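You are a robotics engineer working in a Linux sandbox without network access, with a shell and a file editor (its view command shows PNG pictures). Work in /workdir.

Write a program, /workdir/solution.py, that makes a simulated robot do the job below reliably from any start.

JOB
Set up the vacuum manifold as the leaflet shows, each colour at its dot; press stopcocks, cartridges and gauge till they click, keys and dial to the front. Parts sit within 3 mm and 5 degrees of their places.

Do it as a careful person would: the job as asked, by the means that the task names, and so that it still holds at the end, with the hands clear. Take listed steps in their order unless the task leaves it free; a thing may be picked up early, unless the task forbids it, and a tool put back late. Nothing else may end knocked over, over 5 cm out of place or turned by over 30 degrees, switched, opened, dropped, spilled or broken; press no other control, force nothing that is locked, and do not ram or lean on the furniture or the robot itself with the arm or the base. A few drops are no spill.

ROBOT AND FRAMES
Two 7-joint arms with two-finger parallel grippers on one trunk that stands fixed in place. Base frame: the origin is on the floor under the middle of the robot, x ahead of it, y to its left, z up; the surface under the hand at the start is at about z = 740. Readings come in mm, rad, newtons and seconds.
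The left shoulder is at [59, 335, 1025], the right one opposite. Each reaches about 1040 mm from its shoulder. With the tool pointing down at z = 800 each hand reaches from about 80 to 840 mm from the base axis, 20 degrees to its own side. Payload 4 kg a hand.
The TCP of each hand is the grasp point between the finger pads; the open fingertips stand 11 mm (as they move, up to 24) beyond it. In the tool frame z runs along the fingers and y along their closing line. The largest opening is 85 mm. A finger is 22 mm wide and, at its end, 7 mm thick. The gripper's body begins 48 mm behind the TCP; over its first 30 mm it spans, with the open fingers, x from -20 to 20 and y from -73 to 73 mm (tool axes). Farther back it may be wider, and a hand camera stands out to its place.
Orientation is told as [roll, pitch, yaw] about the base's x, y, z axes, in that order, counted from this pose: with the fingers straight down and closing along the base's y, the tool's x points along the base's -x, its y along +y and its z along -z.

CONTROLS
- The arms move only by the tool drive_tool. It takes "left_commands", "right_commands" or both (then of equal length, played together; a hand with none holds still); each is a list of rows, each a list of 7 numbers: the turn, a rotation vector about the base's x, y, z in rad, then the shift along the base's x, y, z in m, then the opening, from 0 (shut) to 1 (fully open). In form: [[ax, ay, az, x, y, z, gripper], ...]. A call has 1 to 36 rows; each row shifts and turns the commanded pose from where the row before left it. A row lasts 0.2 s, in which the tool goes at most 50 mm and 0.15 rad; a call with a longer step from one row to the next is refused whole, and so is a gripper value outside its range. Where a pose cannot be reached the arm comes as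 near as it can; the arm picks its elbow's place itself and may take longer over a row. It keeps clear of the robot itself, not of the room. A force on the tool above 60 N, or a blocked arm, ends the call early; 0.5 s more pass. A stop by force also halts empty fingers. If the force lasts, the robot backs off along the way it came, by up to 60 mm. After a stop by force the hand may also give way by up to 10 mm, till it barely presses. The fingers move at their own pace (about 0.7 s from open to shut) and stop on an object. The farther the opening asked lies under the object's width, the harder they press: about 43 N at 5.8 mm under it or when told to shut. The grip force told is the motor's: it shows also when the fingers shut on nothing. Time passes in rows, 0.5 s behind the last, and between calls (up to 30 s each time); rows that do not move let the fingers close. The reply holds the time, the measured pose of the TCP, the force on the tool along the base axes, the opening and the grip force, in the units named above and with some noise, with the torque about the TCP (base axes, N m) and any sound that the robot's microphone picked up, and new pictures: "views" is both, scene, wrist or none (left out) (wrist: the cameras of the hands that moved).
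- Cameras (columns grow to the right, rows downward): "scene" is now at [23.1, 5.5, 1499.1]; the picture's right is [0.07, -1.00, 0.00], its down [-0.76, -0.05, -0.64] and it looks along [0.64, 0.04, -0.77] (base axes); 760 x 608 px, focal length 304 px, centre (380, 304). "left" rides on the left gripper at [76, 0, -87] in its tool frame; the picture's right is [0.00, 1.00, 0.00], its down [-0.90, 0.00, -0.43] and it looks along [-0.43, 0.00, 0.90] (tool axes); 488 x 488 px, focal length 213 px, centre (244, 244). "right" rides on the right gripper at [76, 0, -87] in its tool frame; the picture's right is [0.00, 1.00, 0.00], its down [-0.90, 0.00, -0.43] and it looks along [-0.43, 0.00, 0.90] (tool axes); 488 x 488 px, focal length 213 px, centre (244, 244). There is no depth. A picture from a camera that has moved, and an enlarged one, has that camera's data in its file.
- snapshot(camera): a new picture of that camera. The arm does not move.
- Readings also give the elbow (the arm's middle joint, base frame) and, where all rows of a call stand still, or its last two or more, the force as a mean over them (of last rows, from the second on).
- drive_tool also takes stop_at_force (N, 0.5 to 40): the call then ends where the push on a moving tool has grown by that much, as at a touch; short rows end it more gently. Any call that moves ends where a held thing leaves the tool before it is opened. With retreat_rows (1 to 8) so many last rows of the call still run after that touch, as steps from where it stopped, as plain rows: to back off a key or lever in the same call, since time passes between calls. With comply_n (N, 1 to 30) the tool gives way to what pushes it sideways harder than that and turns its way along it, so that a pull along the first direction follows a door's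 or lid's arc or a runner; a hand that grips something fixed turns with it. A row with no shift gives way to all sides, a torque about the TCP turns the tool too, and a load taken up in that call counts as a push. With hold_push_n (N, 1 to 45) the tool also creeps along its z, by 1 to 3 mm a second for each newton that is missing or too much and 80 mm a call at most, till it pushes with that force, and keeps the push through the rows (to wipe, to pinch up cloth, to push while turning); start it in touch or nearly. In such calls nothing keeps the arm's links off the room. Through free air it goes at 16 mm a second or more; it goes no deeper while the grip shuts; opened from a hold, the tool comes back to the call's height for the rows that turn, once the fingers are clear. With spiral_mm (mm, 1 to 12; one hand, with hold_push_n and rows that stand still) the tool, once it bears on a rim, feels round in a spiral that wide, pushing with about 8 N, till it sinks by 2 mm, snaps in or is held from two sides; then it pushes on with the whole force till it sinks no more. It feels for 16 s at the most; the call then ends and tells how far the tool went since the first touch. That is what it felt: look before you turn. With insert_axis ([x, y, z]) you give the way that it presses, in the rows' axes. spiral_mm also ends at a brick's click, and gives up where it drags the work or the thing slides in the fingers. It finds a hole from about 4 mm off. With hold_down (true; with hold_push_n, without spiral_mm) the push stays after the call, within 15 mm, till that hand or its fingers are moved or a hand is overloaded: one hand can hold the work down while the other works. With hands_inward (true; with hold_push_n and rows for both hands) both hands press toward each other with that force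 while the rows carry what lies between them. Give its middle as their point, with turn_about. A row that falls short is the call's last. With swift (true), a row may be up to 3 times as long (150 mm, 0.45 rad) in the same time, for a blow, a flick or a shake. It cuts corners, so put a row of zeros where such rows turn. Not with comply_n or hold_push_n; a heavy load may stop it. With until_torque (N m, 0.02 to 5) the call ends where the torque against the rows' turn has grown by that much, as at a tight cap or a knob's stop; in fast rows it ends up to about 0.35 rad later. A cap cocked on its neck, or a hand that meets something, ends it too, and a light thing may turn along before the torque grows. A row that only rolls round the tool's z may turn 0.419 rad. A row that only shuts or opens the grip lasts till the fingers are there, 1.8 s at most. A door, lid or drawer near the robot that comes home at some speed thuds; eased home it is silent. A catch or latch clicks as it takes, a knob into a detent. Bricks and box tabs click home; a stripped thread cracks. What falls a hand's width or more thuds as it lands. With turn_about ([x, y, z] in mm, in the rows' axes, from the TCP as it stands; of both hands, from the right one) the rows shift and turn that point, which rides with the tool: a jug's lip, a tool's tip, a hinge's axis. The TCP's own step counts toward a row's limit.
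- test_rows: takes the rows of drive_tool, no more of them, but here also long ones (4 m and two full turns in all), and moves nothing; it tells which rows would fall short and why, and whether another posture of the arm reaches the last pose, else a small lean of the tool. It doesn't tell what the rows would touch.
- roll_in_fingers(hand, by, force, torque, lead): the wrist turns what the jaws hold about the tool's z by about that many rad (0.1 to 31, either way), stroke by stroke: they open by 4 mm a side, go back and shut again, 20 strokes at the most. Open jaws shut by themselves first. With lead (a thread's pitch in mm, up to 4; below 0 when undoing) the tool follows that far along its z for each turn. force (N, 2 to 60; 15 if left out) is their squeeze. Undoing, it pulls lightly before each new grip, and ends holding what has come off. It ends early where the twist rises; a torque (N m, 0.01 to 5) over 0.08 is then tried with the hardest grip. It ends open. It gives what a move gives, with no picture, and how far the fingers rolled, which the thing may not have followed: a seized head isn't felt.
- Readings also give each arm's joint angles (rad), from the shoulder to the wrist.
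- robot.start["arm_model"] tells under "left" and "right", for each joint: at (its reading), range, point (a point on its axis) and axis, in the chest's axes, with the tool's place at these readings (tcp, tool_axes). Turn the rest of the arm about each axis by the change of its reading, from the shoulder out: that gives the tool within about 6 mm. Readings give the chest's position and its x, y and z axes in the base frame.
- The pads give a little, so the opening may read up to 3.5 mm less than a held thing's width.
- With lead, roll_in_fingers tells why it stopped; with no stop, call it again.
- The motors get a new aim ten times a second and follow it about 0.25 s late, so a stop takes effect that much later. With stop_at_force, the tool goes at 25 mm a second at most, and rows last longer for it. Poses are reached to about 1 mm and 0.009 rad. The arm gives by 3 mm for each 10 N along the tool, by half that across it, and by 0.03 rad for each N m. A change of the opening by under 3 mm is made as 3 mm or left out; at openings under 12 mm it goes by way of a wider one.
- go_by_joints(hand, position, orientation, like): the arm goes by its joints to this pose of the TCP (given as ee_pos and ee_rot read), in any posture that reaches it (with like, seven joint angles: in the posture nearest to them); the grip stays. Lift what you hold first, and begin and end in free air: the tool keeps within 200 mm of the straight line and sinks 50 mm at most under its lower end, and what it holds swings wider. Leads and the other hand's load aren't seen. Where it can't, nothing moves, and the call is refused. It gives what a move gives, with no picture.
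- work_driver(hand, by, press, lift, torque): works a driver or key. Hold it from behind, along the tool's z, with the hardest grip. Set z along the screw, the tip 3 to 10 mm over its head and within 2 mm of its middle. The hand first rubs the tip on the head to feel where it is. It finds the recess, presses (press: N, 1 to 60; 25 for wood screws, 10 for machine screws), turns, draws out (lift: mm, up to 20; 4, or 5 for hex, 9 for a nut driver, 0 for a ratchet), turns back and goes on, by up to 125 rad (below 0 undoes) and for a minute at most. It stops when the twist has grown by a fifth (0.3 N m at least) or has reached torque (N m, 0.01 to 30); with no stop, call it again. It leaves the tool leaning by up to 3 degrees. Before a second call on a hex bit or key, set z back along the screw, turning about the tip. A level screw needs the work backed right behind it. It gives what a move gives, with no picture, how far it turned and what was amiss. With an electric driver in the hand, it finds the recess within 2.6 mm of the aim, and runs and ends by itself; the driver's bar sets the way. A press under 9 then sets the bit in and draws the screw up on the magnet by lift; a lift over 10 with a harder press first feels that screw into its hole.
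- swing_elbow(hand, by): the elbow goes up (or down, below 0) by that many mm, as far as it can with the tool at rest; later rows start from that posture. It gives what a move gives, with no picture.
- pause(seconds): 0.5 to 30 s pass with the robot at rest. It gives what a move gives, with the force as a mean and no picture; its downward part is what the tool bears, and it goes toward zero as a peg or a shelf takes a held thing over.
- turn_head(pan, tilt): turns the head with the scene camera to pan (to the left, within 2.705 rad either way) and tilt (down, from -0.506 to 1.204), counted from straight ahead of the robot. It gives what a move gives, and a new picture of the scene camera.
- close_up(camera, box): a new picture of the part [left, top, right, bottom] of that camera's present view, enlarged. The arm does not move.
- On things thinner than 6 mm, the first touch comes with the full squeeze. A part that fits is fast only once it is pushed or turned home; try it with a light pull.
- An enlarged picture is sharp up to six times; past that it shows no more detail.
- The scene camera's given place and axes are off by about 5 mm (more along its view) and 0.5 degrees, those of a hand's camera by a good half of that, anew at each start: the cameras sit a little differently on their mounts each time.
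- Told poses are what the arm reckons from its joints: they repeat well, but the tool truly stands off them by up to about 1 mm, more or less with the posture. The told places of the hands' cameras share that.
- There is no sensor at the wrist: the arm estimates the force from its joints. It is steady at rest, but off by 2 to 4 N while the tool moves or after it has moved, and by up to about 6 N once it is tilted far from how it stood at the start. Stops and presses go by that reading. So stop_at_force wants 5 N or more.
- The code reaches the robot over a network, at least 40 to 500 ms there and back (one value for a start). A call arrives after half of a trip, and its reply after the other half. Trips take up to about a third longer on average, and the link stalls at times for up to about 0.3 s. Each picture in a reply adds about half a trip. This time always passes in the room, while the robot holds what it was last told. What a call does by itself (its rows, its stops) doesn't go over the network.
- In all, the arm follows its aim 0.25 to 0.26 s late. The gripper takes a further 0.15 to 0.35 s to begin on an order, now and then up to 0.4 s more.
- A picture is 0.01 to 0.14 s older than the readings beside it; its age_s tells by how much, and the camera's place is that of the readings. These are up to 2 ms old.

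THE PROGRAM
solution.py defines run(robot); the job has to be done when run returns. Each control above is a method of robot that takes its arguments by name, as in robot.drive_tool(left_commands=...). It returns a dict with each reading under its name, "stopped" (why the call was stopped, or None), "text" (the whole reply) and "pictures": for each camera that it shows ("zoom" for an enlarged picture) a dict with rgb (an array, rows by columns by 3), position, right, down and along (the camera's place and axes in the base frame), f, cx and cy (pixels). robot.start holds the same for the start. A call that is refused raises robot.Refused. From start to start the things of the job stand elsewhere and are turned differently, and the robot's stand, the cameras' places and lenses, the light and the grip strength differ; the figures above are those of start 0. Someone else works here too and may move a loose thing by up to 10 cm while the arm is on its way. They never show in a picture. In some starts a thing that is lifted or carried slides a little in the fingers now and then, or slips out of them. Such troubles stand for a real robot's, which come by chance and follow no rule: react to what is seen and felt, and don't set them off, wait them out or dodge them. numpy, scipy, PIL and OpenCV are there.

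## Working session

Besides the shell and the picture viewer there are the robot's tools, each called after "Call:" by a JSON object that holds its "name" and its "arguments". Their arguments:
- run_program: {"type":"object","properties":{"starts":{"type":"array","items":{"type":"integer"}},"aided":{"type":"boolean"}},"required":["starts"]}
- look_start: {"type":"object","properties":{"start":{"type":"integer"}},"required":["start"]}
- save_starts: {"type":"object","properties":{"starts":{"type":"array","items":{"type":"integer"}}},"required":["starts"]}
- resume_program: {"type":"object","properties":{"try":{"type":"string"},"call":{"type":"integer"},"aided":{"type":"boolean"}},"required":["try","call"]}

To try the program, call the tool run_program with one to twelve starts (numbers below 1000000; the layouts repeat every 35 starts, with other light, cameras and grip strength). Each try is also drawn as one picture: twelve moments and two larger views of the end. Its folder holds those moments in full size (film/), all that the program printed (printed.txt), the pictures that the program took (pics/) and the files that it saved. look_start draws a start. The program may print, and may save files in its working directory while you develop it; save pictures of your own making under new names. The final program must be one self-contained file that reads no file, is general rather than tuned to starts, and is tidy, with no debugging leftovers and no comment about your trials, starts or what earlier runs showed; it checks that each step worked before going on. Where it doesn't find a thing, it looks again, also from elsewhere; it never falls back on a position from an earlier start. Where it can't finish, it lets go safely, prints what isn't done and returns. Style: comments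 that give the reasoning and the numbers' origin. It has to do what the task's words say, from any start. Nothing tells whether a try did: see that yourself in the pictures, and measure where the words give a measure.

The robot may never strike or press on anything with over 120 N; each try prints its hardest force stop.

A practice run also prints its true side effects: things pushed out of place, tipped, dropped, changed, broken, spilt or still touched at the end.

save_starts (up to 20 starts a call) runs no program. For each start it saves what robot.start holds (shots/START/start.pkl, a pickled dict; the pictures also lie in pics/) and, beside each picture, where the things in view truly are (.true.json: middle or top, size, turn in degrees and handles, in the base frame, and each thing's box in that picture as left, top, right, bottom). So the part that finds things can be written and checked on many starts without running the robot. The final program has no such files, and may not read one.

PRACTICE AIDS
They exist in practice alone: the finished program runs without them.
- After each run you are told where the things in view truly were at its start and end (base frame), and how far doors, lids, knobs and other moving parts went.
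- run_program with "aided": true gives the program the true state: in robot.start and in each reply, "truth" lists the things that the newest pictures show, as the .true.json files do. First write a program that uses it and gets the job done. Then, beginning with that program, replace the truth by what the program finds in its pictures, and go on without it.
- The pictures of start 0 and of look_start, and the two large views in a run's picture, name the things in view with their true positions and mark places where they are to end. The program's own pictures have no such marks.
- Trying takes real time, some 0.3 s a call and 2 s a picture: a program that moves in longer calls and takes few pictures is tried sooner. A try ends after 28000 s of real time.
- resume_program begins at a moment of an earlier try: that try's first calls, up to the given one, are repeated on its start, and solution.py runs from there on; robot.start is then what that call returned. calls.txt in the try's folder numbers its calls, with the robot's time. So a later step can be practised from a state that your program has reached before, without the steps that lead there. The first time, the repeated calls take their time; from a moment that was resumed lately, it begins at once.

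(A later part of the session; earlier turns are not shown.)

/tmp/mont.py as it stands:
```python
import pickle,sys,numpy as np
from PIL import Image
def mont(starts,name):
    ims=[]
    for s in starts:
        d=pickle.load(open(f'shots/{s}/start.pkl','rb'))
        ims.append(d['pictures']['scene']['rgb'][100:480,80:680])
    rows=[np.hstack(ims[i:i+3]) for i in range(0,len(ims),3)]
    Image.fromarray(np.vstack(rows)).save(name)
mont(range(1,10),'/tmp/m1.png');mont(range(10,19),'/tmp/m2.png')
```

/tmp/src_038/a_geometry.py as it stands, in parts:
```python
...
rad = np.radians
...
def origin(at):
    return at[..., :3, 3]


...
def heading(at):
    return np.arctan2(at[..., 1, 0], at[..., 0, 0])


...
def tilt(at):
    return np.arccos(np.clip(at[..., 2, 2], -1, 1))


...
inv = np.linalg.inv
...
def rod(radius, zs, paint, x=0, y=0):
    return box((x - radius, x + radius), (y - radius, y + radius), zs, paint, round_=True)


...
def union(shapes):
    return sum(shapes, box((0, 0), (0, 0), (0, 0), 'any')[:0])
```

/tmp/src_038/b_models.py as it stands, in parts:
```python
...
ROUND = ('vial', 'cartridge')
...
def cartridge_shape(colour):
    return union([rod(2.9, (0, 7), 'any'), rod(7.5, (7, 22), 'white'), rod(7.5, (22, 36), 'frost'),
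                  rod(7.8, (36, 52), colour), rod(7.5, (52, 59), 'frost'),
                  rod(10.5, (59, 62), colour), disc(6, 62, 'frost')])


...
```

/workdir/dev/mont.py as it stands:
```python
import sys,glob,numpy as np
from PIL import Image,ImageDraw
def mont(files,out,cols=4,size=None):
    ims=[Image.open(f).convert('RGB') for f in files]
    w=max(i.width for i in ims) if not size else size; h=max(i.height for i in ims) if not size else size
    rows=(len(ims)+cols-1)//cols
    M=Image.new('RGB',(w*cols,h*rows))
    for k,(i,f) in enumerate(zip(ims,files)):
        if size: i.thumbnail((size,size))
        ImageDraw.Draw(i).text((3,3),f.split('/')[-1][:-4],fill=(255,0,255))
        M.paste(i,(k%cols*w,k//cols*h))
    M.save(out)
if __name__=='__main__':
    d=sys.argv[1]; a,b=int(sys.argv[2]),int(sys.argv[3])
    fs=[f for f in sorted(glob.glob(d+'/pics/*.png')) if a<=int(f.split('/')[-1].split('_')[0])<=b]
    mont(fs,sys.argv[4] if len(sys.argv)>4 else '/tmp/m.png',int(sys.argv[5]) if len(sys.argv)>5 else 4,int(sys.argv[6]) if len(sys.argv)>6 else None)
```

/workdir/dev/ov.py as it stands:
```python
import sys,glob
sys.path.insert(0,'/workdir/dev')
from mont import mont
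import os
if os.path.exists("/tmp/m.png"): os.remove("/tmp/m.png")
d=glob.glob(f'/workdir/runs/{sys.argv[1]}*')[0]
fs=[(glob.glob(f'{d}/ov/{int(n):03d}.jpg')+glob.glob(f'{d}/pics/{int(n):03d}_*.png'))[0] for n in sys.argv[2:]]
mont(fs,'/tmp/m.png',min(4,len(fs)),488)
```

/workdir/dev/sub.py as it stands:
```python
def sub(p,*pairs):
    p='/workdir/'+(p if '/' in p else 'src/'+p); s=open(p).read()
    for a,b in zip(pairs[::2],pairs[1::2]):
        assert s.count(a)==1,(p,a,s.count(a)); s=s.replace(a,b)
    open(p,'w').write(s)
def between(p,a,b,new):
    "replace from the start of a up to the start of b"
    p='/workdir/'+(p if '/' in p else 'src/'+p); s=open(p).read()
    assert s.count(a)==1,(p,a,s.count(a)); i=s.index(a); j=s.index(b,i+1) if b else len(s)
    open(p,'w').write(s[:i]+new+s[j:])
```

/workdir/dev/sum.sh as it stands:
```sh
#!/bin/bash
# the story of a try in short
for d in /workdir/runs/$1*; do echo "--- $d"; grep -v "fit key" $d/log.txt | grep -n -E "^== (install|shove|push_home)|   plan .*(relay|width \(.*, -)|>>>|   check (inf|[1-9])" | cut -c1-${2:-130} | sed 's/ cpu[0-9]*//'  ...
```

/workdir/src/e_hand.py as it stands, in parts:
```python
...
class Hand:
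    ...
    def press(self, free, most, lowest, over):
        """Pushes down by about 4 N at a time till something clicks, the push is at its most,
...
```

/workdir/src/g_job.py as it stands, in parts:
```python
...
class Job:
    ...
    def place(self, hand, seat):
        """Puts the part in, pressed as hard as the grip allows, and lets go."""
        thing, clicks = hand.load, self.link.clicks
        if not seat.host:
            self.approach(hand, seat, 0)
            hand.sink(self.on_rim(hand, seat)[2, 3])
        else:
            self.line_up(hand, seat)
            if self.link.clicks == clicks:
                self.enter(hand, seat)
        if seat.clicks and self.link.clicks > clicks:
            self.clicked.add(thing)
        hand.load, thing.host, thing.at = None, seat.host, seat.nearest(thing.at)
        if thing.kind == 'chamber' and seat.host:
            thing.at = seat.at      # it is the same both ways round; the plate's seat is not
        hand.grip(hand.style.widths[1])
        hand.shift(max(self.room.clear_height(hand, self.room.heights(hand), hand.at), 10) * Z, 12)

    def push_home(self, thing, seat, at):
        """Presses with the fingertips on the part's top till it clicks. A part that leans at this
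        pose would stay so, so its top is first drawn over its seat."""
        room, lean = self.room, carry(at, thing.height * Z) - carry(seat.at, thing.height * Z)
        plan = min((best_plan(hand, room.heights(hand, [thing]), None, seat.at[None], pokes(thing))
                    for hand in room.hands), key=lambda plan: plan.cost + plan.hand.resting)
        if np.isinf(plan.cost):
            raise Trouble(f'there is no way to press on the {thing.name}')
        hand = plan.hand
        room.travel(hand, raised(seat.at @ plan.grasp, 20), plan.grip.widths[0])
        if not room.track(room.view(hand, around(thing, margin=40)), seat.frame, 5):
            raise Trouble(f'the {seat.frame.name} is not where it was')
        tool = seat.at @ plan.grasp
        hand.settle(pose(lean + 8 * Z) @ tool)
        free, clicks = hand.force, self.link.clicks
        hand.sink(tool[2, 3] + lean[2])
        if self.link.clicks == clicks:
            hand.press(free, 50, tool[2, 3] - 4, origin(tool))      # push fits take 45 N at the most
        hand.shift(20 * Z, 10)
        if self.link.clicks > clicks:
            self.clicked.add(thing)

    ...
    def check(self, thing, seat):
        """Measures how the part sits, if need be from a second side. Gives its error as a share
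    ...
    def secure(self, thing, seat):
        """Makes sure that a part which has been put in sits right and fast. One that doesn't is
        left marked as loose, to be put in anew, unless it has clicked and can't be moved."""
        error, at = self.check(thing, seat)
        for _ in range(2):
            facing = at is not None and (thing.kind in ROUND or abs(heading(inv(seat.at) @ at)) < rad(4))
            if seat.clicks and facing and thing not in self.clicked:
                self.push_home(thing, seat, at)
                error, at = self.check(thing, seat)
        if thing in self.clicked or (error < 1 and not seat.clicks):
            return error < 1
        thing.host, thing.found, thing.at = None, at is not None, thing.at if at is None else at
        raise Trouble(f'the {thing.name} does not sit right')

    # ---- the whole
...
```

```bash
cd /workdir; cat > /tmp/e.py <<'E'
exec(open('/workdir/dev/sub.py').read())
sub('b_models.py',"""    return union([rod(2.9, (0, 7), 'any'), rod(7.5, (7, 22), 'white'), rod(7.5, (22, 36), 'frost'),
                  rod(7.8, (36, 52), colour), rod(7.5, (52, 59), 'frost'),""","""    return union([rod(2.9, (0, 7), 'any'), rod(7.5, (7, 23), 'white'), rod(7.5, (23, 36.6), 'frost'),
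                  rod(7.8, (36.6, 52.6), colour), rod(7.5, (52.6, 59), 'frost'),""")
sub('g_job.py','''        """Presses with the fingertips on the part's top till it clicks. A part that leans at this
        pose would stay so, so its top is first drawn over its seat."""''','''        """Draws the top of a part that stands at this pose over its seat with the fingertips, and
        presses till it clicks. A push fit has enough play to lean by 7 degrees even after that."""''',
'''        if self.link.clicks == clicks:
            hand.press(free, 50, tool[2, 3] - 4, origin(tool))      # push fits take 45 N at the most
''','''        if self.link.clicks == clicks:      # push fits take 45 N at the most
            hand.press(free, 15 if thing in self.clicked else 50, tool[2, 3] - 4, origin(tool))
''')
between('g_job.py','''        error, at = self.check(thing, seat)
        for _ in range(2):''','''        if thing in self.clicked or (error < 1''','''        error, at = self.check(thing, seat)
        for _ in range(3):
            if at is None or not seat.clicks:
                break
            miss = inv(seat.at) @ at
            facing = thing.kind in ROUND or abs(heading(miss)) < rad(4)
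            if not (tilt(miss) > rad(2.5) if thing in self.clicked else facing):
                break
            self.push_home(thing, seat, at)
            error, at = self.check(thing, seat)
''')
E
python3 /tmp/e.py; dev/build.sh dev/debug.py; python3 /tmp/t3.py cartridge 038_start7 038_start17 | cut -c1-150 | head -22
```

```text
2208 solution.py
038 7 445 black cart sl32 was ['0.75', '0.75', '0.77'] t0 now ['0.69 s-0.5 t0', '0.71 s-0.6 t0', '0.73 s-1.2 t1'] true None
038 7 521 blue cartr sl68 was ['0.31', '0.30', '0.59'] t0 now ['0.50 s-0.8 t0', '0.54 s-2.9 t0', '0.55 s-3.8 t6'] true 0
038 7 526 blue cartr sl74 was ['0.56', '0.57', '0.60'] t0 now ['0.58 s-0.6 t0', '0.57 s-1.2 t0', '0.58 s-1.1 t1'] true 7
038 7 877 blue cartr sl79 was ['0.15', '0.24', '0.17'] t0 now ['0.20 s+0.0 t0', '0.56 s+3.2 t0', '0.56 s+4.1 t2'] true 2
038 7 968 blue cartr sl68 was ['0.22', '0.34', '0.59'] t0 now ['0.57 s-0.6 t0', '0.55 s-1.5 t0', '0.63 s-5.6 t3'] true 0
038 7 974 blue cartr sl75 was ['0.52', '0.53', '0.53'] t0 now ['0.45 s-0.6 t0', '0.43 s-4.7 t0', '0.46 s-4.5 t0'] true 7
038 7 1024 green cart sl68 was ['0.39', '0.36', '0.61'] t0 now ['0.53 s-1.1 t0', '0.49 s-3.9 t0', '0.60 s-4.3 t6'] true 0
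038 7 1029 green cart sl74 was ['0.63', '0.62', '0.62'] t0 now ['0.60 s-0.8 t0', '0.58 s-1.5 t0', '0.58 s-1.1 t1'] true 6
038 7 1063 yellow car sl68 was ['0.27', '0.31', '0.53'] t0 now ['0.57 s-0.9 t0', '0.56 s-2.2 t0', '0.59 s-4.0 t5'] true 0
038 7 1098 red cartri sl68 was ['0.12', '0.33', '0.59'] t0 now ['0.55 s-0.3 t0', '0.56 s-1.9 t0', '0.60 s-2.6 t5'] true 0
038 7 1103 red cartri sl75 was ['0.50', '0.49', '0.51'] t0 now ['0.55 s-0.3 t0', '0.55 s-0.7 t0', '0.54 s-0.3 t2'] true 7
038 7 1173 black cart sl91 was ['0.16', '0.17', '0.37'] t0 now ['0.41 s-0.2 t0', '0.50 s-4.9 t0', '0.37 s+0.2 t3'] true None
038 7 1212 black cart sl31 was ['0.64', '0.65', '0.64'] t0 now ['0.58 s-0.4 t1', '0.60 s-0.5 t1', '0.63 s-0.9 t1'] true None
038 17 422 black cart sl32 was ['0.62', '0.62', '0.62'] t0 now ['0.59 s-1.0 t0', '0.59 s-1.1 t0', '0.59 s-1.4 t0'] true None
038 17 468 blue cartr sl69 was ['0.22', '0.27', '0.54'] t0 now ['0.53 s-1.1 t0', '0.61 s-2.6 t0', '0.64 s-2.8 t0'] true 0
038 17 498 green cart sl68 was ['0.41', '0.41', '0.62'] t0 now ['0.46 s-0.6 t0', '0.53 s-2.4 t0', '0.61 s-2.8 t5'] true 0
038 17 503 green cart sl75 was ['0.60', '0.58', '0.60'] t0 now ['0.59 s-0.8 t0', '0.60 s-1.6 t0', '0.59 s-1.5 t1'] true 6
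038 17 552 yellow car sl68 was ['0.38', '0.36', '0.57'] t0 now ['0.43 s-0.4 t0', '0.50 s-1.7 t0', '0.56 s-2.6 t5'] true 0
038 17 559 yellow car sl72 was ['0.48', '0.49', '0.54'] t0 now ['0.50 s-0.1 t0', '0.46 s-1.1 t0', '0.48 s-1.3 t1'] true 4
038 17 586 red cartri sl68 was ['0.47', '0.48', '0.59'] t0 now ['0.41 s-0.6 t0', '0.48 s-2.6 t0', '0.51 s-2.4 t2'] true 0
038 17 591 red cartri sl71 was ['0.51', '0.52', '0.50'] t0 now ['0.50 s-0.5 t0', '0.50 s-1.1 t0', '0.47 s-1.1 t0'] true 4
```

Call:
{"name": "run_program", "arguments": {"starts": [3,7,8,4], "aided": true}}

```text
start 3: the program ran to its end; ended at 1279 s after 633 calls; force stops 1, the hardest at 60 N; side effects: none; picture: runs/040_start3/film.png
truly, at the start (base frame, mm): manifold base middle [662.0, 209.0, 759.0], turned -94.0 degrees; red catch vial middle [782.0, 310.0, 766.0], turned 153.0 degrees; yellow catch vial middle [792.0, -15.0, 766.0], turned 132.0 degrees; green catch vial middle [691.0, -290.0, 766.0], turned 162.0 degrees; blue catch vial middle [800.0, 367.0, 766.0], turned 141.0 degrees; black catch vial middle [557.0, 299.0, 766.0], turned -99.0 degrees; glass chamber middle [471.0, 540.0, 775.0], turned -123.0 degrees; manifold top plate middle [628.0, 524.0, 754.0], turned -84.0 degrees; red luer stopcock middle [540.0, 11.0, 765.0], turned -88.0 degrees; red silica cartridge middle [678.0, -219.0, 780.0], turned -82.0 degrees; yellow luer stopcock middle [543.0, -73.0, 765.0], turned -88.0 degrees; yellow silica cartridge middle [667.0, -136.0, 780.0], turned -82.0 degrees; green luer stopcock middle [538.0, 53.0, 765.0], turned -88.0 degrees; green silica cartridge middle [661.0, -94.0, 780.0], turned -82.0 degrees; blue luer stopcock middle [544.0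, -115.0, 765.0], turned -88.0 degrees; blue silica cartridge middle [655.0, -52.0, 780.0], turned -82.0 degrees
truly, at the end (base frame, mm): manifold base middle [662.0, 209.0, 759.0], turned -94.0 degrees; glass chamber middle [663.0, 220.0, 789.0], turned 87.0 degrees; manifold top plate middle [662.0, 220.0, 833.0], turned -93.0 degrees; red luer stopcock middle [663.0, 308.0, 854.0], turned -93.0 degrees; red silica cartridge middle [668.0, 308.0, 894.0], turned -74.0 degrees; yellow luer stopcock middle [661.0, 274.0, 854.0], turned -94.0 degrees; yellow silica cartridge middle [666.0, 274.0, 894.0], turned -94.0 degrees; green luer stopcock middle [659.0, 240.0, 854.0], turned -93.0 degrees; green silica cartridge middle [664.0, 240.0, 894.0], turned -108.0 degrees; blue luer stopcock middle [657.0, 206.0, 854.0], turned -93.0 degrees; blue silica cartridge middle [662.0, 206.0, 894.0], turned -61.0 degrees; black luer stopcock middle [654.0, 173.0, 854.0], turned -94.0 degrees; black silica cartridge middle [660.0, 172.0, 894.0], turned -92.0 degrees; vacuum gauge middle [657.0, 130.0, 871.0], turned -94.0 degrees; stopcock block middle [547.0, -46.0, 748.0], turned -88.0 degrees; cartridge block middle [667.0, -135.0, 748.0], turned -82.0 degrees
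the right hand did not get there (stopped in row 29 (right hand): the arm was blocked (upper arm on something outside); the commanded pose is now the measured one)
the yellow cartridge does not go in
the manifold is set up

start 7: the program ran to its end; ended at 1152 s after 593 calls; force stops 0; side effects: none; picture: runs/040_start7/film.png
truly, at the start (base frame, mm): manifold base middle [490.0, 95.0, 759.0], turned 151.0 degrees; red catch vial middle [721.0, 23.0, 766.0], turned -121.0 degrees; yellow catch vial middle [805.0, 58.0, 766.0], turned -124.0 degrees; green catch vial middle [771.0, -30.0, 766.0], turned -173.0 degrees; blue catch vial middle [726.0, 241.0, 766.0], turned -90.0 degrees; black catch vial middle [767.0, 264.0, 766.0], turned -163.0 degrees; glass chamber middle [546.0, 381.0, 775.0], turned -62.0 degrees; manifold top plate middle [762.0, 453.0, 754.0], turned -2.0 degrees; red luer stopcock middle [566.0, -186.0, 765.0], turned -108.0 degrees; red silica cartridge middle [713.0, -320.0, 780.0], turned -74.0 degrees; yellow luer stopcock middle [540.0, -266.0, 765.0], turned -108.0 degrees; yellow silica cartridge middle [689.0, -239.0, 780.0], turned -74.0 degrees; green luer stopcock middle [579.0, -146.0, 765.0], turned -108.0 degrees; green silica cartridge middle [677.0, -199.0, 780.0], turned -74.0 degrees; blue luer stopcock middle [527.0, -306.0, 765.0], turned -108.0 degrees; blue silica cartridge middle [665.0, -158.0, 780.0], turned -74.0 degrees
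truly, at the end (base frame, mm): manifold base middle [491.0, 95.0, 759.0], turned 151.0 degrees; red catch vial middle [576.0, 47.0, 787.0], turned -137.0 degrees; yellow catch vial middle [547.0, 63.0, 787.0], turned 101.0 degrees; glass chamber middle [499.0, 90.0, 789.0], turned -29.0 degrees; manifold top plate middle [498.0, 89.0, 833.0], turned 151.0 degrees; red luer stopcock middle [577.0, 51.0, 854.0], turned 151.0 degrees; red silica cartridge middle [574.0, 46.0, 894.0], turned 106.0 degrees; yellow luer stopcock middle [548.0, 67.0, 854.0], turned 148.0 degrees; yellow silica cartridge middle [545.0, 63.0, 894.0], turned 106.0 degrees; green luer stopcock middle [518.0, 84.0, 854.0], turned 151.0 degrees; green silica cartridge middle [516.0, 80.0, 894.0], turned 107.0 degrees; blue luer stopcock middle [488.0, 100.0, 854.0], turned 148.0 degrees; blue silica cartridge middle [486.0, 96.0, 894.0], turned 106.0 degrees; black luer stopcock middle [459.0, 117.0, 854.0], turned 150.0 degrees; black silica cartridge middle [456.0, 113.0, 894.0], turned -27.0 degrees; vacuum gauge middle [419.0, 133.0, 871.0], turned 151.0 degrees
the manifold is set up

start 8: the program ran to its end; ended at 1114 s after 625 calls; force stops 0; side effects: none; picture: runs/040_start8/film.png
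truly, at the start (base frame, mm): manifold base middle [454.0, 194.0, 759.0], turned 169.0 degrees; red catch vial middle [730.0, 114.0, 766.0], turned 107.0 degrees; yellow catch vial middle [702.0, 152.0, 766.0], turned 110.0 degrees; green catch vial middle [692.0, 290.0, 766.0], turned 169.0 degrees; blue catch vial middle [677.0, 18.0, 766.0], turned -108.0 degrees; black catch vial middle [713.0, -34.0, 766.0], turned -150.0 degrees; glass chamber middle [441.0, 464.0, 775.0], turned -53.0 degrees; manifold top plate middle [687.0, 598.0, 754.0], turned 123.0 degrees; red luer stopcock middle [411.0, -62.0, 765.0], turned -80.0 degrees; red silica cartridge middle [571.0, -139.0, 780.0], turned -75.0 degrees; yellow luer stopcock middle [426.0, -145.0, 765.0], turned -80.0 degrees; yellow silica cartridge middle [549.0, -58.0, 780.0], turned -75.0 degrees; green luer stopcock middle [403.0, -21.0, 765.0], turned -80.0 degrees; green silica cartridge middle [538.0, -17.0, 780.0], turned -75.0 degrees; blue luer stopcock middle [434.0, -186.0, 765.0], turned -80.0 degrees; blue silica cartridge middle [528.0, 24.0, 780.0], turned -75.0 degrees
truly, at the end (base frame, mm): manifold base middle [454.0, 194.0, 759.0], turned 169.0 degrees; glass chamber middle [463.0, 193.0, 789.0], turned -11.0 degrees; manifold top plate middle [463.0, 194.0, 833.0], turned 169.0 degrees; red luer stopcock middle [550.0, 182.0, 854.0], turned 170.0 degrees; red silica cartridge middle [549.0, 177.0, 894.0], turned -131.0 degrees; yellow luer stopcock middle [517.0, 188.0, 854.0], turned 170.0 degrees; yellow silica cartridge middle [516.0, 183.0, 894.0], turned -120.0 degrees; green luer stopcock middle [483.0, 195.0, 854.0], turned 169.0 degrees; green silica cartridge middle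 [482.0, 190.0, 894.0], turned -116.0 degrees; blue luer stopcock middle [450.0, 201.0, 854.0], turned 170.0 degrees; blue silica cartridge middle [449.0, 196.0, 894.0], turned 94.0 degrees; black luer stopcock middle [417.0, 207.0, 854.0], turned 169.0 degrees; black silica cartridge middle [415.0, 203.0, 894.0], turned 65.0 degrees; vacuum gauge middle [374.0, 210.0, 871.0], turned 170.0 degrees; stopcock block middle [426.0, -118.0, 748.0], turned -80.0 degrees; cartridge block middle [549.0, -58.0, 748.0], turned -75.0 degrees
the manifold is set up

start 4: the program ran to its end; ended at 910 s after 446 calls; force stops 0; side effects: none; picture: runs/040_start4/film.png
truly, at the start (base frame, mm): manifold base middle [662.0, 186.0, 759.0], turned -95.0 degrees; red catch vial middle [919.0, -55.0, 766.0], turned -98.0 degrees; yellow catch vial middle [798.0, 254.0, 766.0], turned -178.0 degrees; green catch vial middle [757.0, 63.0, 766.0], turned -58.0 degrees; blue catch vial middle [554.0, 233.0, 766.0], turned -39.0 degrees; black catch vial middle [786.0, 340.0, 766.0], turned 155.0 degrees; glass chamber middle [508.0, 390.0, 775.0], turned 113.0 degrees; manifold top plate middle [745.0, 506.0, 754.0], turned -77.0 degrees; red luer stopcock middle [537.0, -60.0, 765.0], turned -62.0 degrees; red silica cartridge middle [708.0, -205.0, 780.0], turned -95.0 degrees; yellow luer stopcock middle [576.0, -134.0, 765.0], turned -62.0 degrees; yellow silica cartridge middle [716.0, -121.0, 780.0], turned -95.0 degrees; green luer stopcock middle [518.0, -22.0, 765.0], turned -62.0 degrees; green silica cartridge middle [720.0, -79.0, 780.0], turned -95.0 degrees; blue luer stopcock middle [596.0, -171.0, 765.0], turned -62.0 degrees; blue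 silica cartridge middle [724.0, -37.0, 780.0], turned -95.0 degrees
truly, at the end (base frame, mm): manifold base middle [662.0, 186.0, 759.0], turned -95.0 degrees; glass chamber middle [663.0, 195.0, 789.0], turned 85.0 degrees; manifold top plate middle [663.0, 196.0, 833.0], turned -95.0 degrees; red luer stopcock middle [341.0, -192.0, 745.0], turned 124.0 degrees; red silica cartridge middle [708.0, -205.0, 780.0], turned -95.0 degrees; yellow luer stopcock middle [576.0, -134.0, 765.0], turned -62.0 degrees; yellow silica cartridge middle [716.0, -121.0, 780.0], turned -95.0 degrees; green luer stopcock middle [570.0, -30.0, 750.0], turned -162.0 degrees; green silica cartridge middle [720.0, -79.0, 780.0], turned -95.0 degrees; blue luer stopcock middle [596.0, -171.0, 765.0], turned -62.0 degrees; blue silica cartridge middle [724.0, -37.0, 780.0], turned -95.0 degrees; black luer stopcock middle [557.0, -97.0, 765.0], turned -62.0 degrees; black silica cartridge middle [712.0, -163.0, 780.0], turned -95.0 degrees; vacuum gauge middle [621.0, -208.0, 780.0], turned -62.0 degrees; stopcock block middle [569.0, -109.0, 748.0], turned -62.0 degrees; cartridge block middle [716.0, -121.0, 748.0], turned -95.0 degrees
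the plate slipped out of the fingers
not found: plate
not found: plate
the left hand did not get there (stopped in row 14 (left hand): the held thing left the tool; the commanded pose is now the measured one)
moved: rack
moved: rack
moved: rack
moved: rack
moved: rack
moved: rack
moved: rack
moved: rack
moved: rack
moved: rack
moved: rack
moved: rack
moved: rack
moved: rack
gave up on the red stopcock
not done: red stopcock, yellow stopcock, green stopcock, blue stopcock, black stopcock, gauge, red cartridge, yellow cartridge, green cartridge, blue cartridge, black cartridge
```

```bash
cd /workdir; dev/sum.sh 040_start4 | head -30; grep -v "fit key" runs/040_start4/log.txt | grep -n "" | awk -F: '$1>0' | sed -n '/held thing left the tool/,$p' | cut -c1-190 | head -75
```

```text
--- /workdir/runs/040_start4
 1 441:== install plate
 1 463:   plan left cost 3.0 width (58, 66) spot (0, 0, 6.8) lean 0 relay [612. 446. 740.] tilt 0
 1 466:>>> the plate slipped out of the fingers
 2 513:>>> not found: plate
 1 598:>>> the left hand did not get there (stopped in row 14 (left hand): the held thing left the tool; the commanded pose is now th
 1 657:== install red stopcock
14 669:>>> moved: rack
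 1 956:>>> gave up on the red stopcock
 1 959:>>> not done: red stopcock, yellow stopcock, green stopcock, blue stopcock, black stopcock, gauge, red cartridge, yellow cartr
465:209 t438 l drive 26 [-132.3  -61.1    5.8] at [694.8, 481.2, 781.5] F [1.3, 0.9, 0.6] w 15.2 4.2 q [-0.274, 1.072, -0.099, 0.949, 0.099, 1.119, 0.726] stopped in row 11 (left hand): the 
466:>>> the plate slipped out of the fingers
467:== survey cpu65
468:210 t442 l drive 16 [-314.8   78.8  218.5] at [379.7, 559.6, 999.8] F [0.0, -0.1, -2.7] w 3.2 43.4 q [-0.485, 0.25, 0.18, 1.724, -0.049, 1.171, 0.07]
469:211 close_up {'camera': 'scene', 'box': [95, 170, 285, 322]}
470:212 close_up {'camera': 'scene', 'box': [285, 170, 475, 322]}
471:213 close_up {'camera': 'scene', 'box': [475, 170, 665, 322]}
472:214 close_up {'camera': 'scene', 'box': [95, 322, 285, 474]}
473:215 close_up {'camera': 'scene', 'box': [285, 322, 475, 474]}
474:216 close_up {'camera': 'scene', 'box': [475, 322, 665, 474]}
475:   search plate 21750 0.14 [543.5 818.  740. ]
476:== find_fallen plate cpu68
477:   search plate 26790 0.04 [558.5 793.4 740. ]
478:217 t453 l drive 15 [ 215.8  -78.2 -119.3] at [596.2, 481.8, 881.3] F [-1.4, -0.9, -1.5] w 3.2 43.3 q [-0.127, 0.586, 0.241, 1.665, -0.25, 0.656, -0.787]
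479:218 snapshot {'camera': 'left'}
480:   search plate 11521 0.05 [512.5 705.  740. ]
481:== find_fallen plate cpu73
482:   search plate 17024 0.05 [515.5 705.4 740. ]
483:219 t459 l drive 15 [-31.2  28.2  39.2] at [564.5, 509.8, 920.5] F [0.0, -0.3, -3.0] w 3.2 43.3 q [-0.33, 0.843, 0.045, 1.002, -0.037, 1.562, 0.002]
484:220 snapshot {'camera': 'left'}
485:   search plate 9346 0.11 [722.5 320.  740. ]
486:== find_fallen plate cpu76
487:   search plate 13221 0.11 [722.5 321.4 740. ]
488:221 t466 l drive 15 [120.5   0.2 -40. ] at [685.1, 510.1, 881.3] F [-0.1, 0.6, -2.5] w 3.2 43.1 q [-0.161, 0.773, 0.243, 1.293, -0.253, 0.841, -0.822]
489:222 snapshot {'camera': 'left'}
490:   search plate 9183 0.01 [606.5 726.  740. ]
491:== find_fallen plate cpu78
492:   search plate 14886 0.01 [683.5 719.4 740. ]
493:223 t475 l drive 29 [  -0.1 -310.1   -0.8] at [684.6, 199.3, 881.3] F [-0.4, 0.0, -1.6] w 2.9 43.0 q [0.026, 0.775, -0.339, 1.328, 0.34, 0.829, 0.791]
494:224 snapshot {'camera': 'left'}
495:   search plate 8849 0.01 [600.5 -12.  740. ]
496:== find_fallen plate cpu82
497:   search plate 14226 0.02 [888.5 271.4 847.5]
498:225 t482 l drive 15 [-119.6    0.7   39.2] at [565.9, 200.7, 920.8] F [-0.3, -0.5, -2.5] w 2.9 43.3 q [0.201, 0.813, -0.119, 1.072, 0.089, 1.525, -0.021]
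499:226 snapshot {'camera': 'left'}
500:   search plate 8016 0.16 [602.5 -39.  740. ]
501:== find_fallen plate cpu85
502:   search plate 12821 0.15 [601.5 -30.6 740. ]
503:227 t490 l drive 21 [-150.9 -260.7   -0.3] at [414.5, -60.0, 920.7] F [0.1, 0.2, -2.1] w 1.5 40.4 q [0.482, 0.536, -0.536, 1.691, 0.44, 0.763, 0.611]
504:228 snapshot {'camera': 'left'}
505:   search plate 12322 0.11 [442.5  23.  740. ]
506:== find_fallen plate cpu88
507:   search plate 17925 0.09 [ 553.5 -128.6  755.5]
508:229 t499 l drive 28 [270.5  -0.   -0.2] at [684.9, -60.1, 920.4] F [-0.9, 1.0, -1.9] w 1.1 40.1 q [0.604, 0.784, 0.089, 1.229, -0.098, 0.607, -0.988]
509:230 snapshot {'camera': 'left'}
510:   search plate 8664 0.09 [744.5 131.  740. ]
511:== find_fallen plate cpu91
512:   search plate 6851 0.09 [744.5 129.4 740. ]
513:>>> not found: plate
514:== survey cpu92
515:231 t508 l drive 26 [-304.9  620.1   79.6] at [380.4, 560.3, 1000.9] F [1.0, 1.2, -2.4] w 1.1 40.9 q [-0.454, 0.253, 0.216, 1.717, -0.056, 1.182, 0.072]
516:232 close_up {'camera': 'scene', 'box': [95, 170, 285, 322]}
517:233 close_up {'camera': 'scene', 'box': [285, 170, 475, 322]}
518:234 close_up {'camera': 'scene', 'box': [475, 170, 665, 322]}
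519:235 close_up {'camera': 'scene', 'box': [95, 322, 285, 474]}
520:236 close_up {'camera': 'scene', 'box': [285, 322, 475, 474]}
521:237 close_up {'camera': 'scene', 'box': [475, 322, 665, 474]}
522:   search plate 21892 0.16 [545.5 822.5 740. ]
523:== find_fallen plate cpu96
524:   search plate 26857 0.14 [538.5 828.4 740. ]
525:238 t518 l drive 14 [ 215.1  -78.9 -120.4] at [595.0, 480.5, 880.6] F [-1.3, -0.2, -2.0] w 1.1 40.9 q [-0.11, 0.585, 0.264, 1.677, -0.274, 0.648, -0.761]
526:239 snapshot {'camera': 'left'}
527:   search plate 11495 0.05 [516.5 703.5 740. ]
528:== find_fallen plate cpu100
529:   search plate 16942 0.06 [514.5 705.4 740. ]
530:240 t525 l drive 15 [-30.   29.5  39.9] at [565.1, 510.7, 920.1] F [-0.6, -0.3, -3.4] w 1.1 41.1 q [-0.319, 0.845, 0.072, 0.998, -0.054, 1.564, 0.016]
531:241 snapshot {'camera': 'left'}
532:   search plate 9337 0.11 [721.5 323.5 740. ]
533:== find_fallen plate cpu104
534:   search plate 13221 0.09 [641.5 241.4 761. ]
535:242 t532 l drive 15 [119.9  -0.7 -39.6] at [685.2, 510.1, 881.3] F [-1.1, -1.1, -3.0] w 1.1 41.2 q [-0.143, 0.773, 0.271, 1.297, -0.272, 0.84, -0.815]
536:243 snapshot {'camera': 'left'}
537:   search plate 9022 0.06 [598.5 733.5 740. ]
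538:== find_fallen plate cpu106
539:   search plate 14700 0.01 [600.5 726.4 740. ]
```

```bash
cd /workdir; grep -v "fit key" runs/040_start3/log.txt | grep -B14 -A12 "arm was blocked (upper" | grep -v -E "fit |search" | cut -c1-260 | head -40; grep -c ELBOW runs/040_start*/log.txt; grep -h -o "ELBOW -[0-9]*" runs/040_start3/log.txt | sort | uniq -c | tail -5
```

```text
== install green vial cpu51
== pick green vial cpu51
== plan green vial cpu51
   plan right cost 3.3 width (18, 26) spot (0, 0, 28) lean 30 direct
37 t128 r drive 15 [ 122.    44.9 -125.7] at [542.6, -285.5, 873.8] F [-1.2, 2.8, 0.3] w 25.8 0.1 q [0.635, 0.675, 0.504, 1.634, 0.08, 0.934, -1.218]
38 t130 r drive 7 [ 46.9  43.3 -48.4] at [588.9, -241.9, 825.1] F [0.0, 3.0, -1.1] w 25.8 0.0
39 t132 r swing 1 [0 0 0] at [589.0, -242.0, 825.5] F [-0.9, 2.5, -1.0] w 25.8 0.1
40 snapshot {'camera': 'right'}
== plan green vial cpu51
   plan right cost 3.0 width (18, 26) spot (0, 0, 28) lean 30 direct
41 t140 r drive 29 [ 83.  -40.9  10.6] at [665.7, -262.0, 846.0] F [-1.4, 1.7, 2.5] w 25.8 0.0 q [-0.436, 0.937, -0.766, 1.382, 0.4, 0.824, 0.452] ELBOW -478.9 the right upper arm leant on something, up to 86 N hardest press of base, trunk or arm so far: 83 N 
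42 t142 r swing 1 [0 0 0] at [665.6, -261.9, 845.9] F [-0.8, 2.0, 1.6] w 25.8 0.1 ELBOW -404.0 hardest press of base, trunk or arm so far: 83 N stops so far: 1
>>> the right hand did not get there (stopped in row 29 (right hand): the arm was blocked (upper arm on something outside); the commanded pose is now the measured one)
== pick green vial cpu51
== plan green vial cpu51
   plan right cost 3.0 width (18, 26) spot (0, 0, 28) lean 30 direct
43 t144 r drive 6 [-60.3 -24.5 -15.9] at [605.2, -285.4, 830.7] F [-1.8, 1.7, 0.8] w 25.8 0.0 ELBOW -483.7 the right upper arm leant on something, up to 10 N hardest press of base, trunk or arm so far: 83 N stops so far: 1
44 t146 r swing 1 [0 0 0] at [604.5, -286.2, 830.1] F [-1.7, 1.5, 0.1] w 25.8 0.0 ELBOW -437.1 the right upper arm leant on something, up to 11 N hardest press of base, trunk or arm so far: 83 N stops so far: 1
45 t148 r drive 3 [-14.6  -4.   -4. ] at [590.8, -290.0, 826.4] F [1.7, 2.2, 2.0] w 25.8 0.1 ELBOW -462.1 hardest press of base, trunk or arm so far: 83 N stops so far: 1
46 t149 r swing 1 [0 0 0] at [590.5, -290.0, 825.8] F [0.7, 1.0, 1.5] w 25.8 0.0 ELBOW -436.1 hardest press of base, trunk or arm so far: 83 N stops so far: 1
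47 snapshot {'camera': 'right'}
== plan green vial cpu52
   plan right cost 3.0 width (18, 26) spot (0, 0, 28) lean 30 direct
48 t152 r drive 7 [97.3 -5.8  4.8] at [687.7, -296.4, 830.3] F [0.1, 0.8, 1.4] w 25.8 0.0 ELBOW -420.1 hardest press of base, trunk or arm so far: 83 N stops so far: 1
runs/040_start3/log.txt:12
runs/040_start4/log.txt:0
runs/040_start7/log.txt:3
runs/040_start8/log.txt:0
      1 ELBOW -436
      1 ELBOW -437
      1 ELBOW -462
      1 ELBOW -478
      1 ELBOW -483
```

```bash
cd /workdir; grep -v "fit key" runs/040_start4/log.txt | sed -n '441,466p;585,600p;657,700p' | cut -c1-330; python3 dev/ov.py 040_start4 207 218 230
```

```text
== install plate cpu64
== pick plate cpu64
== plan plate cpu64
   plan left cost 1.7 width (58, 66) spot (0, 0, 6.8) lean 0 direct
197 t424 l drive 31 [ 32.8 260.8 -35.3] at [645.8, 505.6, 853.6] F [-0.3, -0.2, 0.0] w 66.3 0.1 q [-0.412, 0.904, -0.267, 1.1, 0.229, 1.166, 1.496]
198 snapshot {'camera': 'left'}
   fit plate q0.91 d [-1.3 -1.1  0. ] [ 0.   0.  -0.2] at [744.4 504.5 740. ] -77.6 | err [-0.6 -1.5  0. ] yaw -1 tilt 0/0
== plan plate cpu64
   plan left cost 1.6 width (58, 66) spot (0, 0, 6.8) lean 0 direct
199 t426 l drive 8 [ 98.6  -1.1 -64.9] at [744.3, 504.9, 788.6] F [0.0, 0.5, -0.8] w 66.3 0.0
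200 close_up {'camera': 'left', 'box': [0, 0, 488, 488]}
   fit plate q0.98 d [0.2 1.  0. ] [0.  0.  0.1] at [744.6 505.6 740. ] -77.5 | err [-0.4 -0.4  0. ] yaw -1 tilt 0/0
201 t427 l drive 1 [0.3 0.7 0.1] at [744.4, 504.8, 788.8] F [0.1, 0.5, -1.1] w 66.3 0.1
202 t428 l drive 1 [ 0.2  0.8 -0.1] at [745.2, 505.7, 788.7] F [1.1, 0.9, -0.6] w 66.3 0.0
203 t429 l drive 1 [-0.6 -0.1  0. ] at [744.2, 505.6, 788.7] F [1.6, 1.5, -0.6] w 66.3 0.2
204 t431 l drive 5 [  0.    0.  -22.4] at [744.4, 505.5, 767.5] F [0.5, 1.7, 0.3] w 66.3 0.0
205 t432 l drive 1 [ 0.2  0.1 -1.2] at [744.7, 506.1, 765.2] F [0.7, 1.7, 0.7] w 66.3 0.2
206 t434 l drive 1 [0. 0. 0.] at [744.5, 506.0, 765.1] F [1.0, 1.7, 1.2] w 58.0 46.5
207 close_up {'camera': 'left', 'box': [0, 0, 488, 488]}
   fit plate q0.95 d [ 0.5  0.1 -0.4] [-0.  -0.   0.1] at [745.1 505.6 739.6] -77.6 | err [ 0.1 -0.4 -0.4] yaw -1 tilt 0/0
208 t435 l drive 2 [ 0.  0. 10.] at [744.8, 506.0, 774.3] F [1.1, 0.0, -1.6] w 58.0 46.4
== plan plate cpu64
   plan left cost 3.0 width (58, 66) spot (0, 0, 6.8) lean 0 relay [612. 446. 740.] tilt 0
== approach left cpu65
209 t438 l drive 26 [-132.3  -61.1    5.8] at [694.8, 481.2, 781.5] F [1.3, 0.9, 0.6] w 15.2 4.2 q [-0.274, 1.072, -0.099, 0.949, 0.099, 1.119, 0.726] stopped in row 11 (left hand): the held thing left the tool; the commanded pose is now the measured one
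>>> the plate slipped out of the fingers
== find_fallen plate cpu133
   search plate 14875 0.01 [583.5 703.4 740. ]
265 t607 l drive 29 [  -0.2 -309.6   -0.5] at [685.2, 199.5, 881.2] F [-0.2, 1.6, -0.2] w 1.1 40.9 q [0.035, 0.773, -0.325, 1.332, 0.339, 0.822, 0.784]
266 snapshot {'camera': 'left'}
   search plate 8897 0.01 [606.5 -15.5 740. ]
== find_fallen plate cpu136
   search plate 14294 0.02 [886.5 225.4 847.5]
267 t614 l drive 15 [-120.2    0.5   39.3] at [565.1, 200.8, 920.4] F [-0.5, 0.0, -3.1] w 1.1 41.1 q [0.199, 0.805, -0.113, 1.087, 0.08, 1.51, -0.017]
268 snapshot {'camera': 'left'}
   search plate 7998 0.15 [607.5 -36.5 740. ]
== find_fallen plate cpu139
   search plate 12793 0.15 [697.5 249.4 824. ]
269 t619 l drive 21 [-150.1 -260.8    0.1] at [485.3, 21.5, 920.2] F [1.1, 2.2, -0.2] w 0.0 34.8 q [0.405, 0.604, -0.377, 1.489, 0.274, 1.025, 0.433] stopped in row 14 (left hand): the held thing left the tool; the commanded pose is now the measured one
>>> the left hand did not get there (stopped in row 14 (left hand): the held thing left the tool; the commanded pose is now the measured one)
270 t624 l drive 23 [199.7 -81.5   0.3] at [685.1, -59.2, 920.2] F [1.2, -0.1, 1.7] w 0.0 34.9 q [0.6, 0.785, 0.087, 1.223, -0.103, 0.614, -0.983]
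271 snapshot {'camera': 'left'}
== install red stopcock cpu151
== pick red stopcock cpu151
== plan red stopcock cpu151
   plan left cost 0.4 width (13.6, 18.5) spot (0, 0, 12) lean 0 direct
298 t677 l drive 26 [ -26.4 -255.6 -108. ] at [535.9, -61.4, 824.8] F [0.3, 1.2, -1.6] w 18.1 0.0 q [0.878, 0.948, 0.424, 1.127, -0.377, 1.14, -0.934]
299 snapshot {'camera': 'left'}
   fit red stopcock q0.18 d [2.9 1.9 0. ] [ 0.  0. -0.] at [543.3 -56.4 748.5] -62.7 | err [197.8 133.3  19.5] yaw 173 tilt 0/90
   search red stopcock 121 0.00 [542.4 -58.3 748.5]
300 t679 l drive 6 [ 0.1  0.8 -0.3] at [536.5, -60.7, 824.6] F [-0.4, -0.5, -2.2] w 18.1 0.0
301 snapshot {'camera': 'left'}
   fit red stopcock q0.20 d [3.3 0.6 0. ] [ 0.  0. -0.] at [543.7 -57.7 748.5] -62.7 | err [198.3 132.   19.5] yaw 173 tilt 0/90
   search red stopcock 121 0.00 [542.4 -58.3 748.5]
>>> moved: rack
== survey cpu152
302 t684 l drive 23 [-156.5  620.7  175.4] at [379.5, 560.4, 999.7] F [1.6, -1.5, -0.9] w 18.1 0.0 q [-0.148, 0.278, 0.618, 1.733, -0.169, 1.189, 0.206]
303 close_up {'camera': 'scene', 'box': [95, 170, 285, 322]}
304 close_up {'camera': 'scene', 'box': [285, 170, 475, 322]}
305 close_up {'camera': 'scene', 'box': [475, 170, 665, 322]}
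306 close_up {'camera': 'scene', 'box': [95, 322, 285, 474]}
307 close_up {'camera': 'scene', 'box': [285, 322, 475, 474]}
308 close_up {'camera': 'scene', 'box': [475, 322, 665, 474]}
   search rack 22311 0.64 [ 565.5 -110.5  740. ]
   fit rack q0.74 d [1.7 0.3 0. ] [ 0.   0.  -1.1] at [ 567.2 -110.2  740. ] -62.6 
== pick red stopcock cpu156
== plan red stopcock cpu156
   plan left cost 0.4 width (13.6, 18.5) spot (0, 0, 12) lean 0 direct
309 t694 l drive 23 [ 156.4 -621.3 -175.2] at [536.5, -61.1, 824.4] F [0.5, 0.0, 0.2] w 18.1 0.0 q [0.874, 0.944, 0.414, 1.133, -0.365, 1.129, -0.951]
310 snapshot {'camera': 'left'}
   fit red stopcock q0.20 d [3.2 1.4 0. ] [ 0.  0. -0.] at [543.6 -57.1 748.5] -62.6 | err [198.2 132.6  19.5] yaw 173 tilt 0/90
   search red stopcock 121 0.00 [543.4 -58.5 748.5]
311 t696 l drive 6 [-0.6  0.2  0.1] at [535.9, -60.3, 823.9] F [1.6, -0.5, -1.1] w 18.1 0.0
312 snapshot {'camera': 'left'}
   fit red stopcock q0.21 d [3.7 0.5 0. ] [ 0.  0. -0.] at [544.1 -58.1 748.5] -62.6 | err [198.6 131.6  19.5] yaw 173 tilt 0/90
   search red stopcock 121 0.00 [542.4 -58.5 748.5]
>>> moved: rack
== survey cpu156
313 t702 l drive 23 [-155.9  620.3  176.1] at [379.6, 559.2, 1001.1] F [0.8, -1.4, -0.9] w 18.1 0.0 q [-0.152, 0.267, 0.604, 1.738, -0.161, 1.182, 0.192]
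314 close_up {'camera': 'scene', 'box': [95, 170, 285, 322]}
315 close_up {'camera': 'scene', 'box': [285, 170, 475, 322]}
316 close_up {'camera': 'scene', 'box': [475, 170, 665, 322]}
317 close_up {'camera': 'scene', 'box': [95, 322, 285, 474]}
318 close_up {'camera': 'scene', 'box': [285, 322, 475, 474]}
319 close_up {'camera': 'scene', 'box': [475, 322, 665, 474]}
   search rack 22311 0.67 [ 565.5 -110.5  740. ]
```

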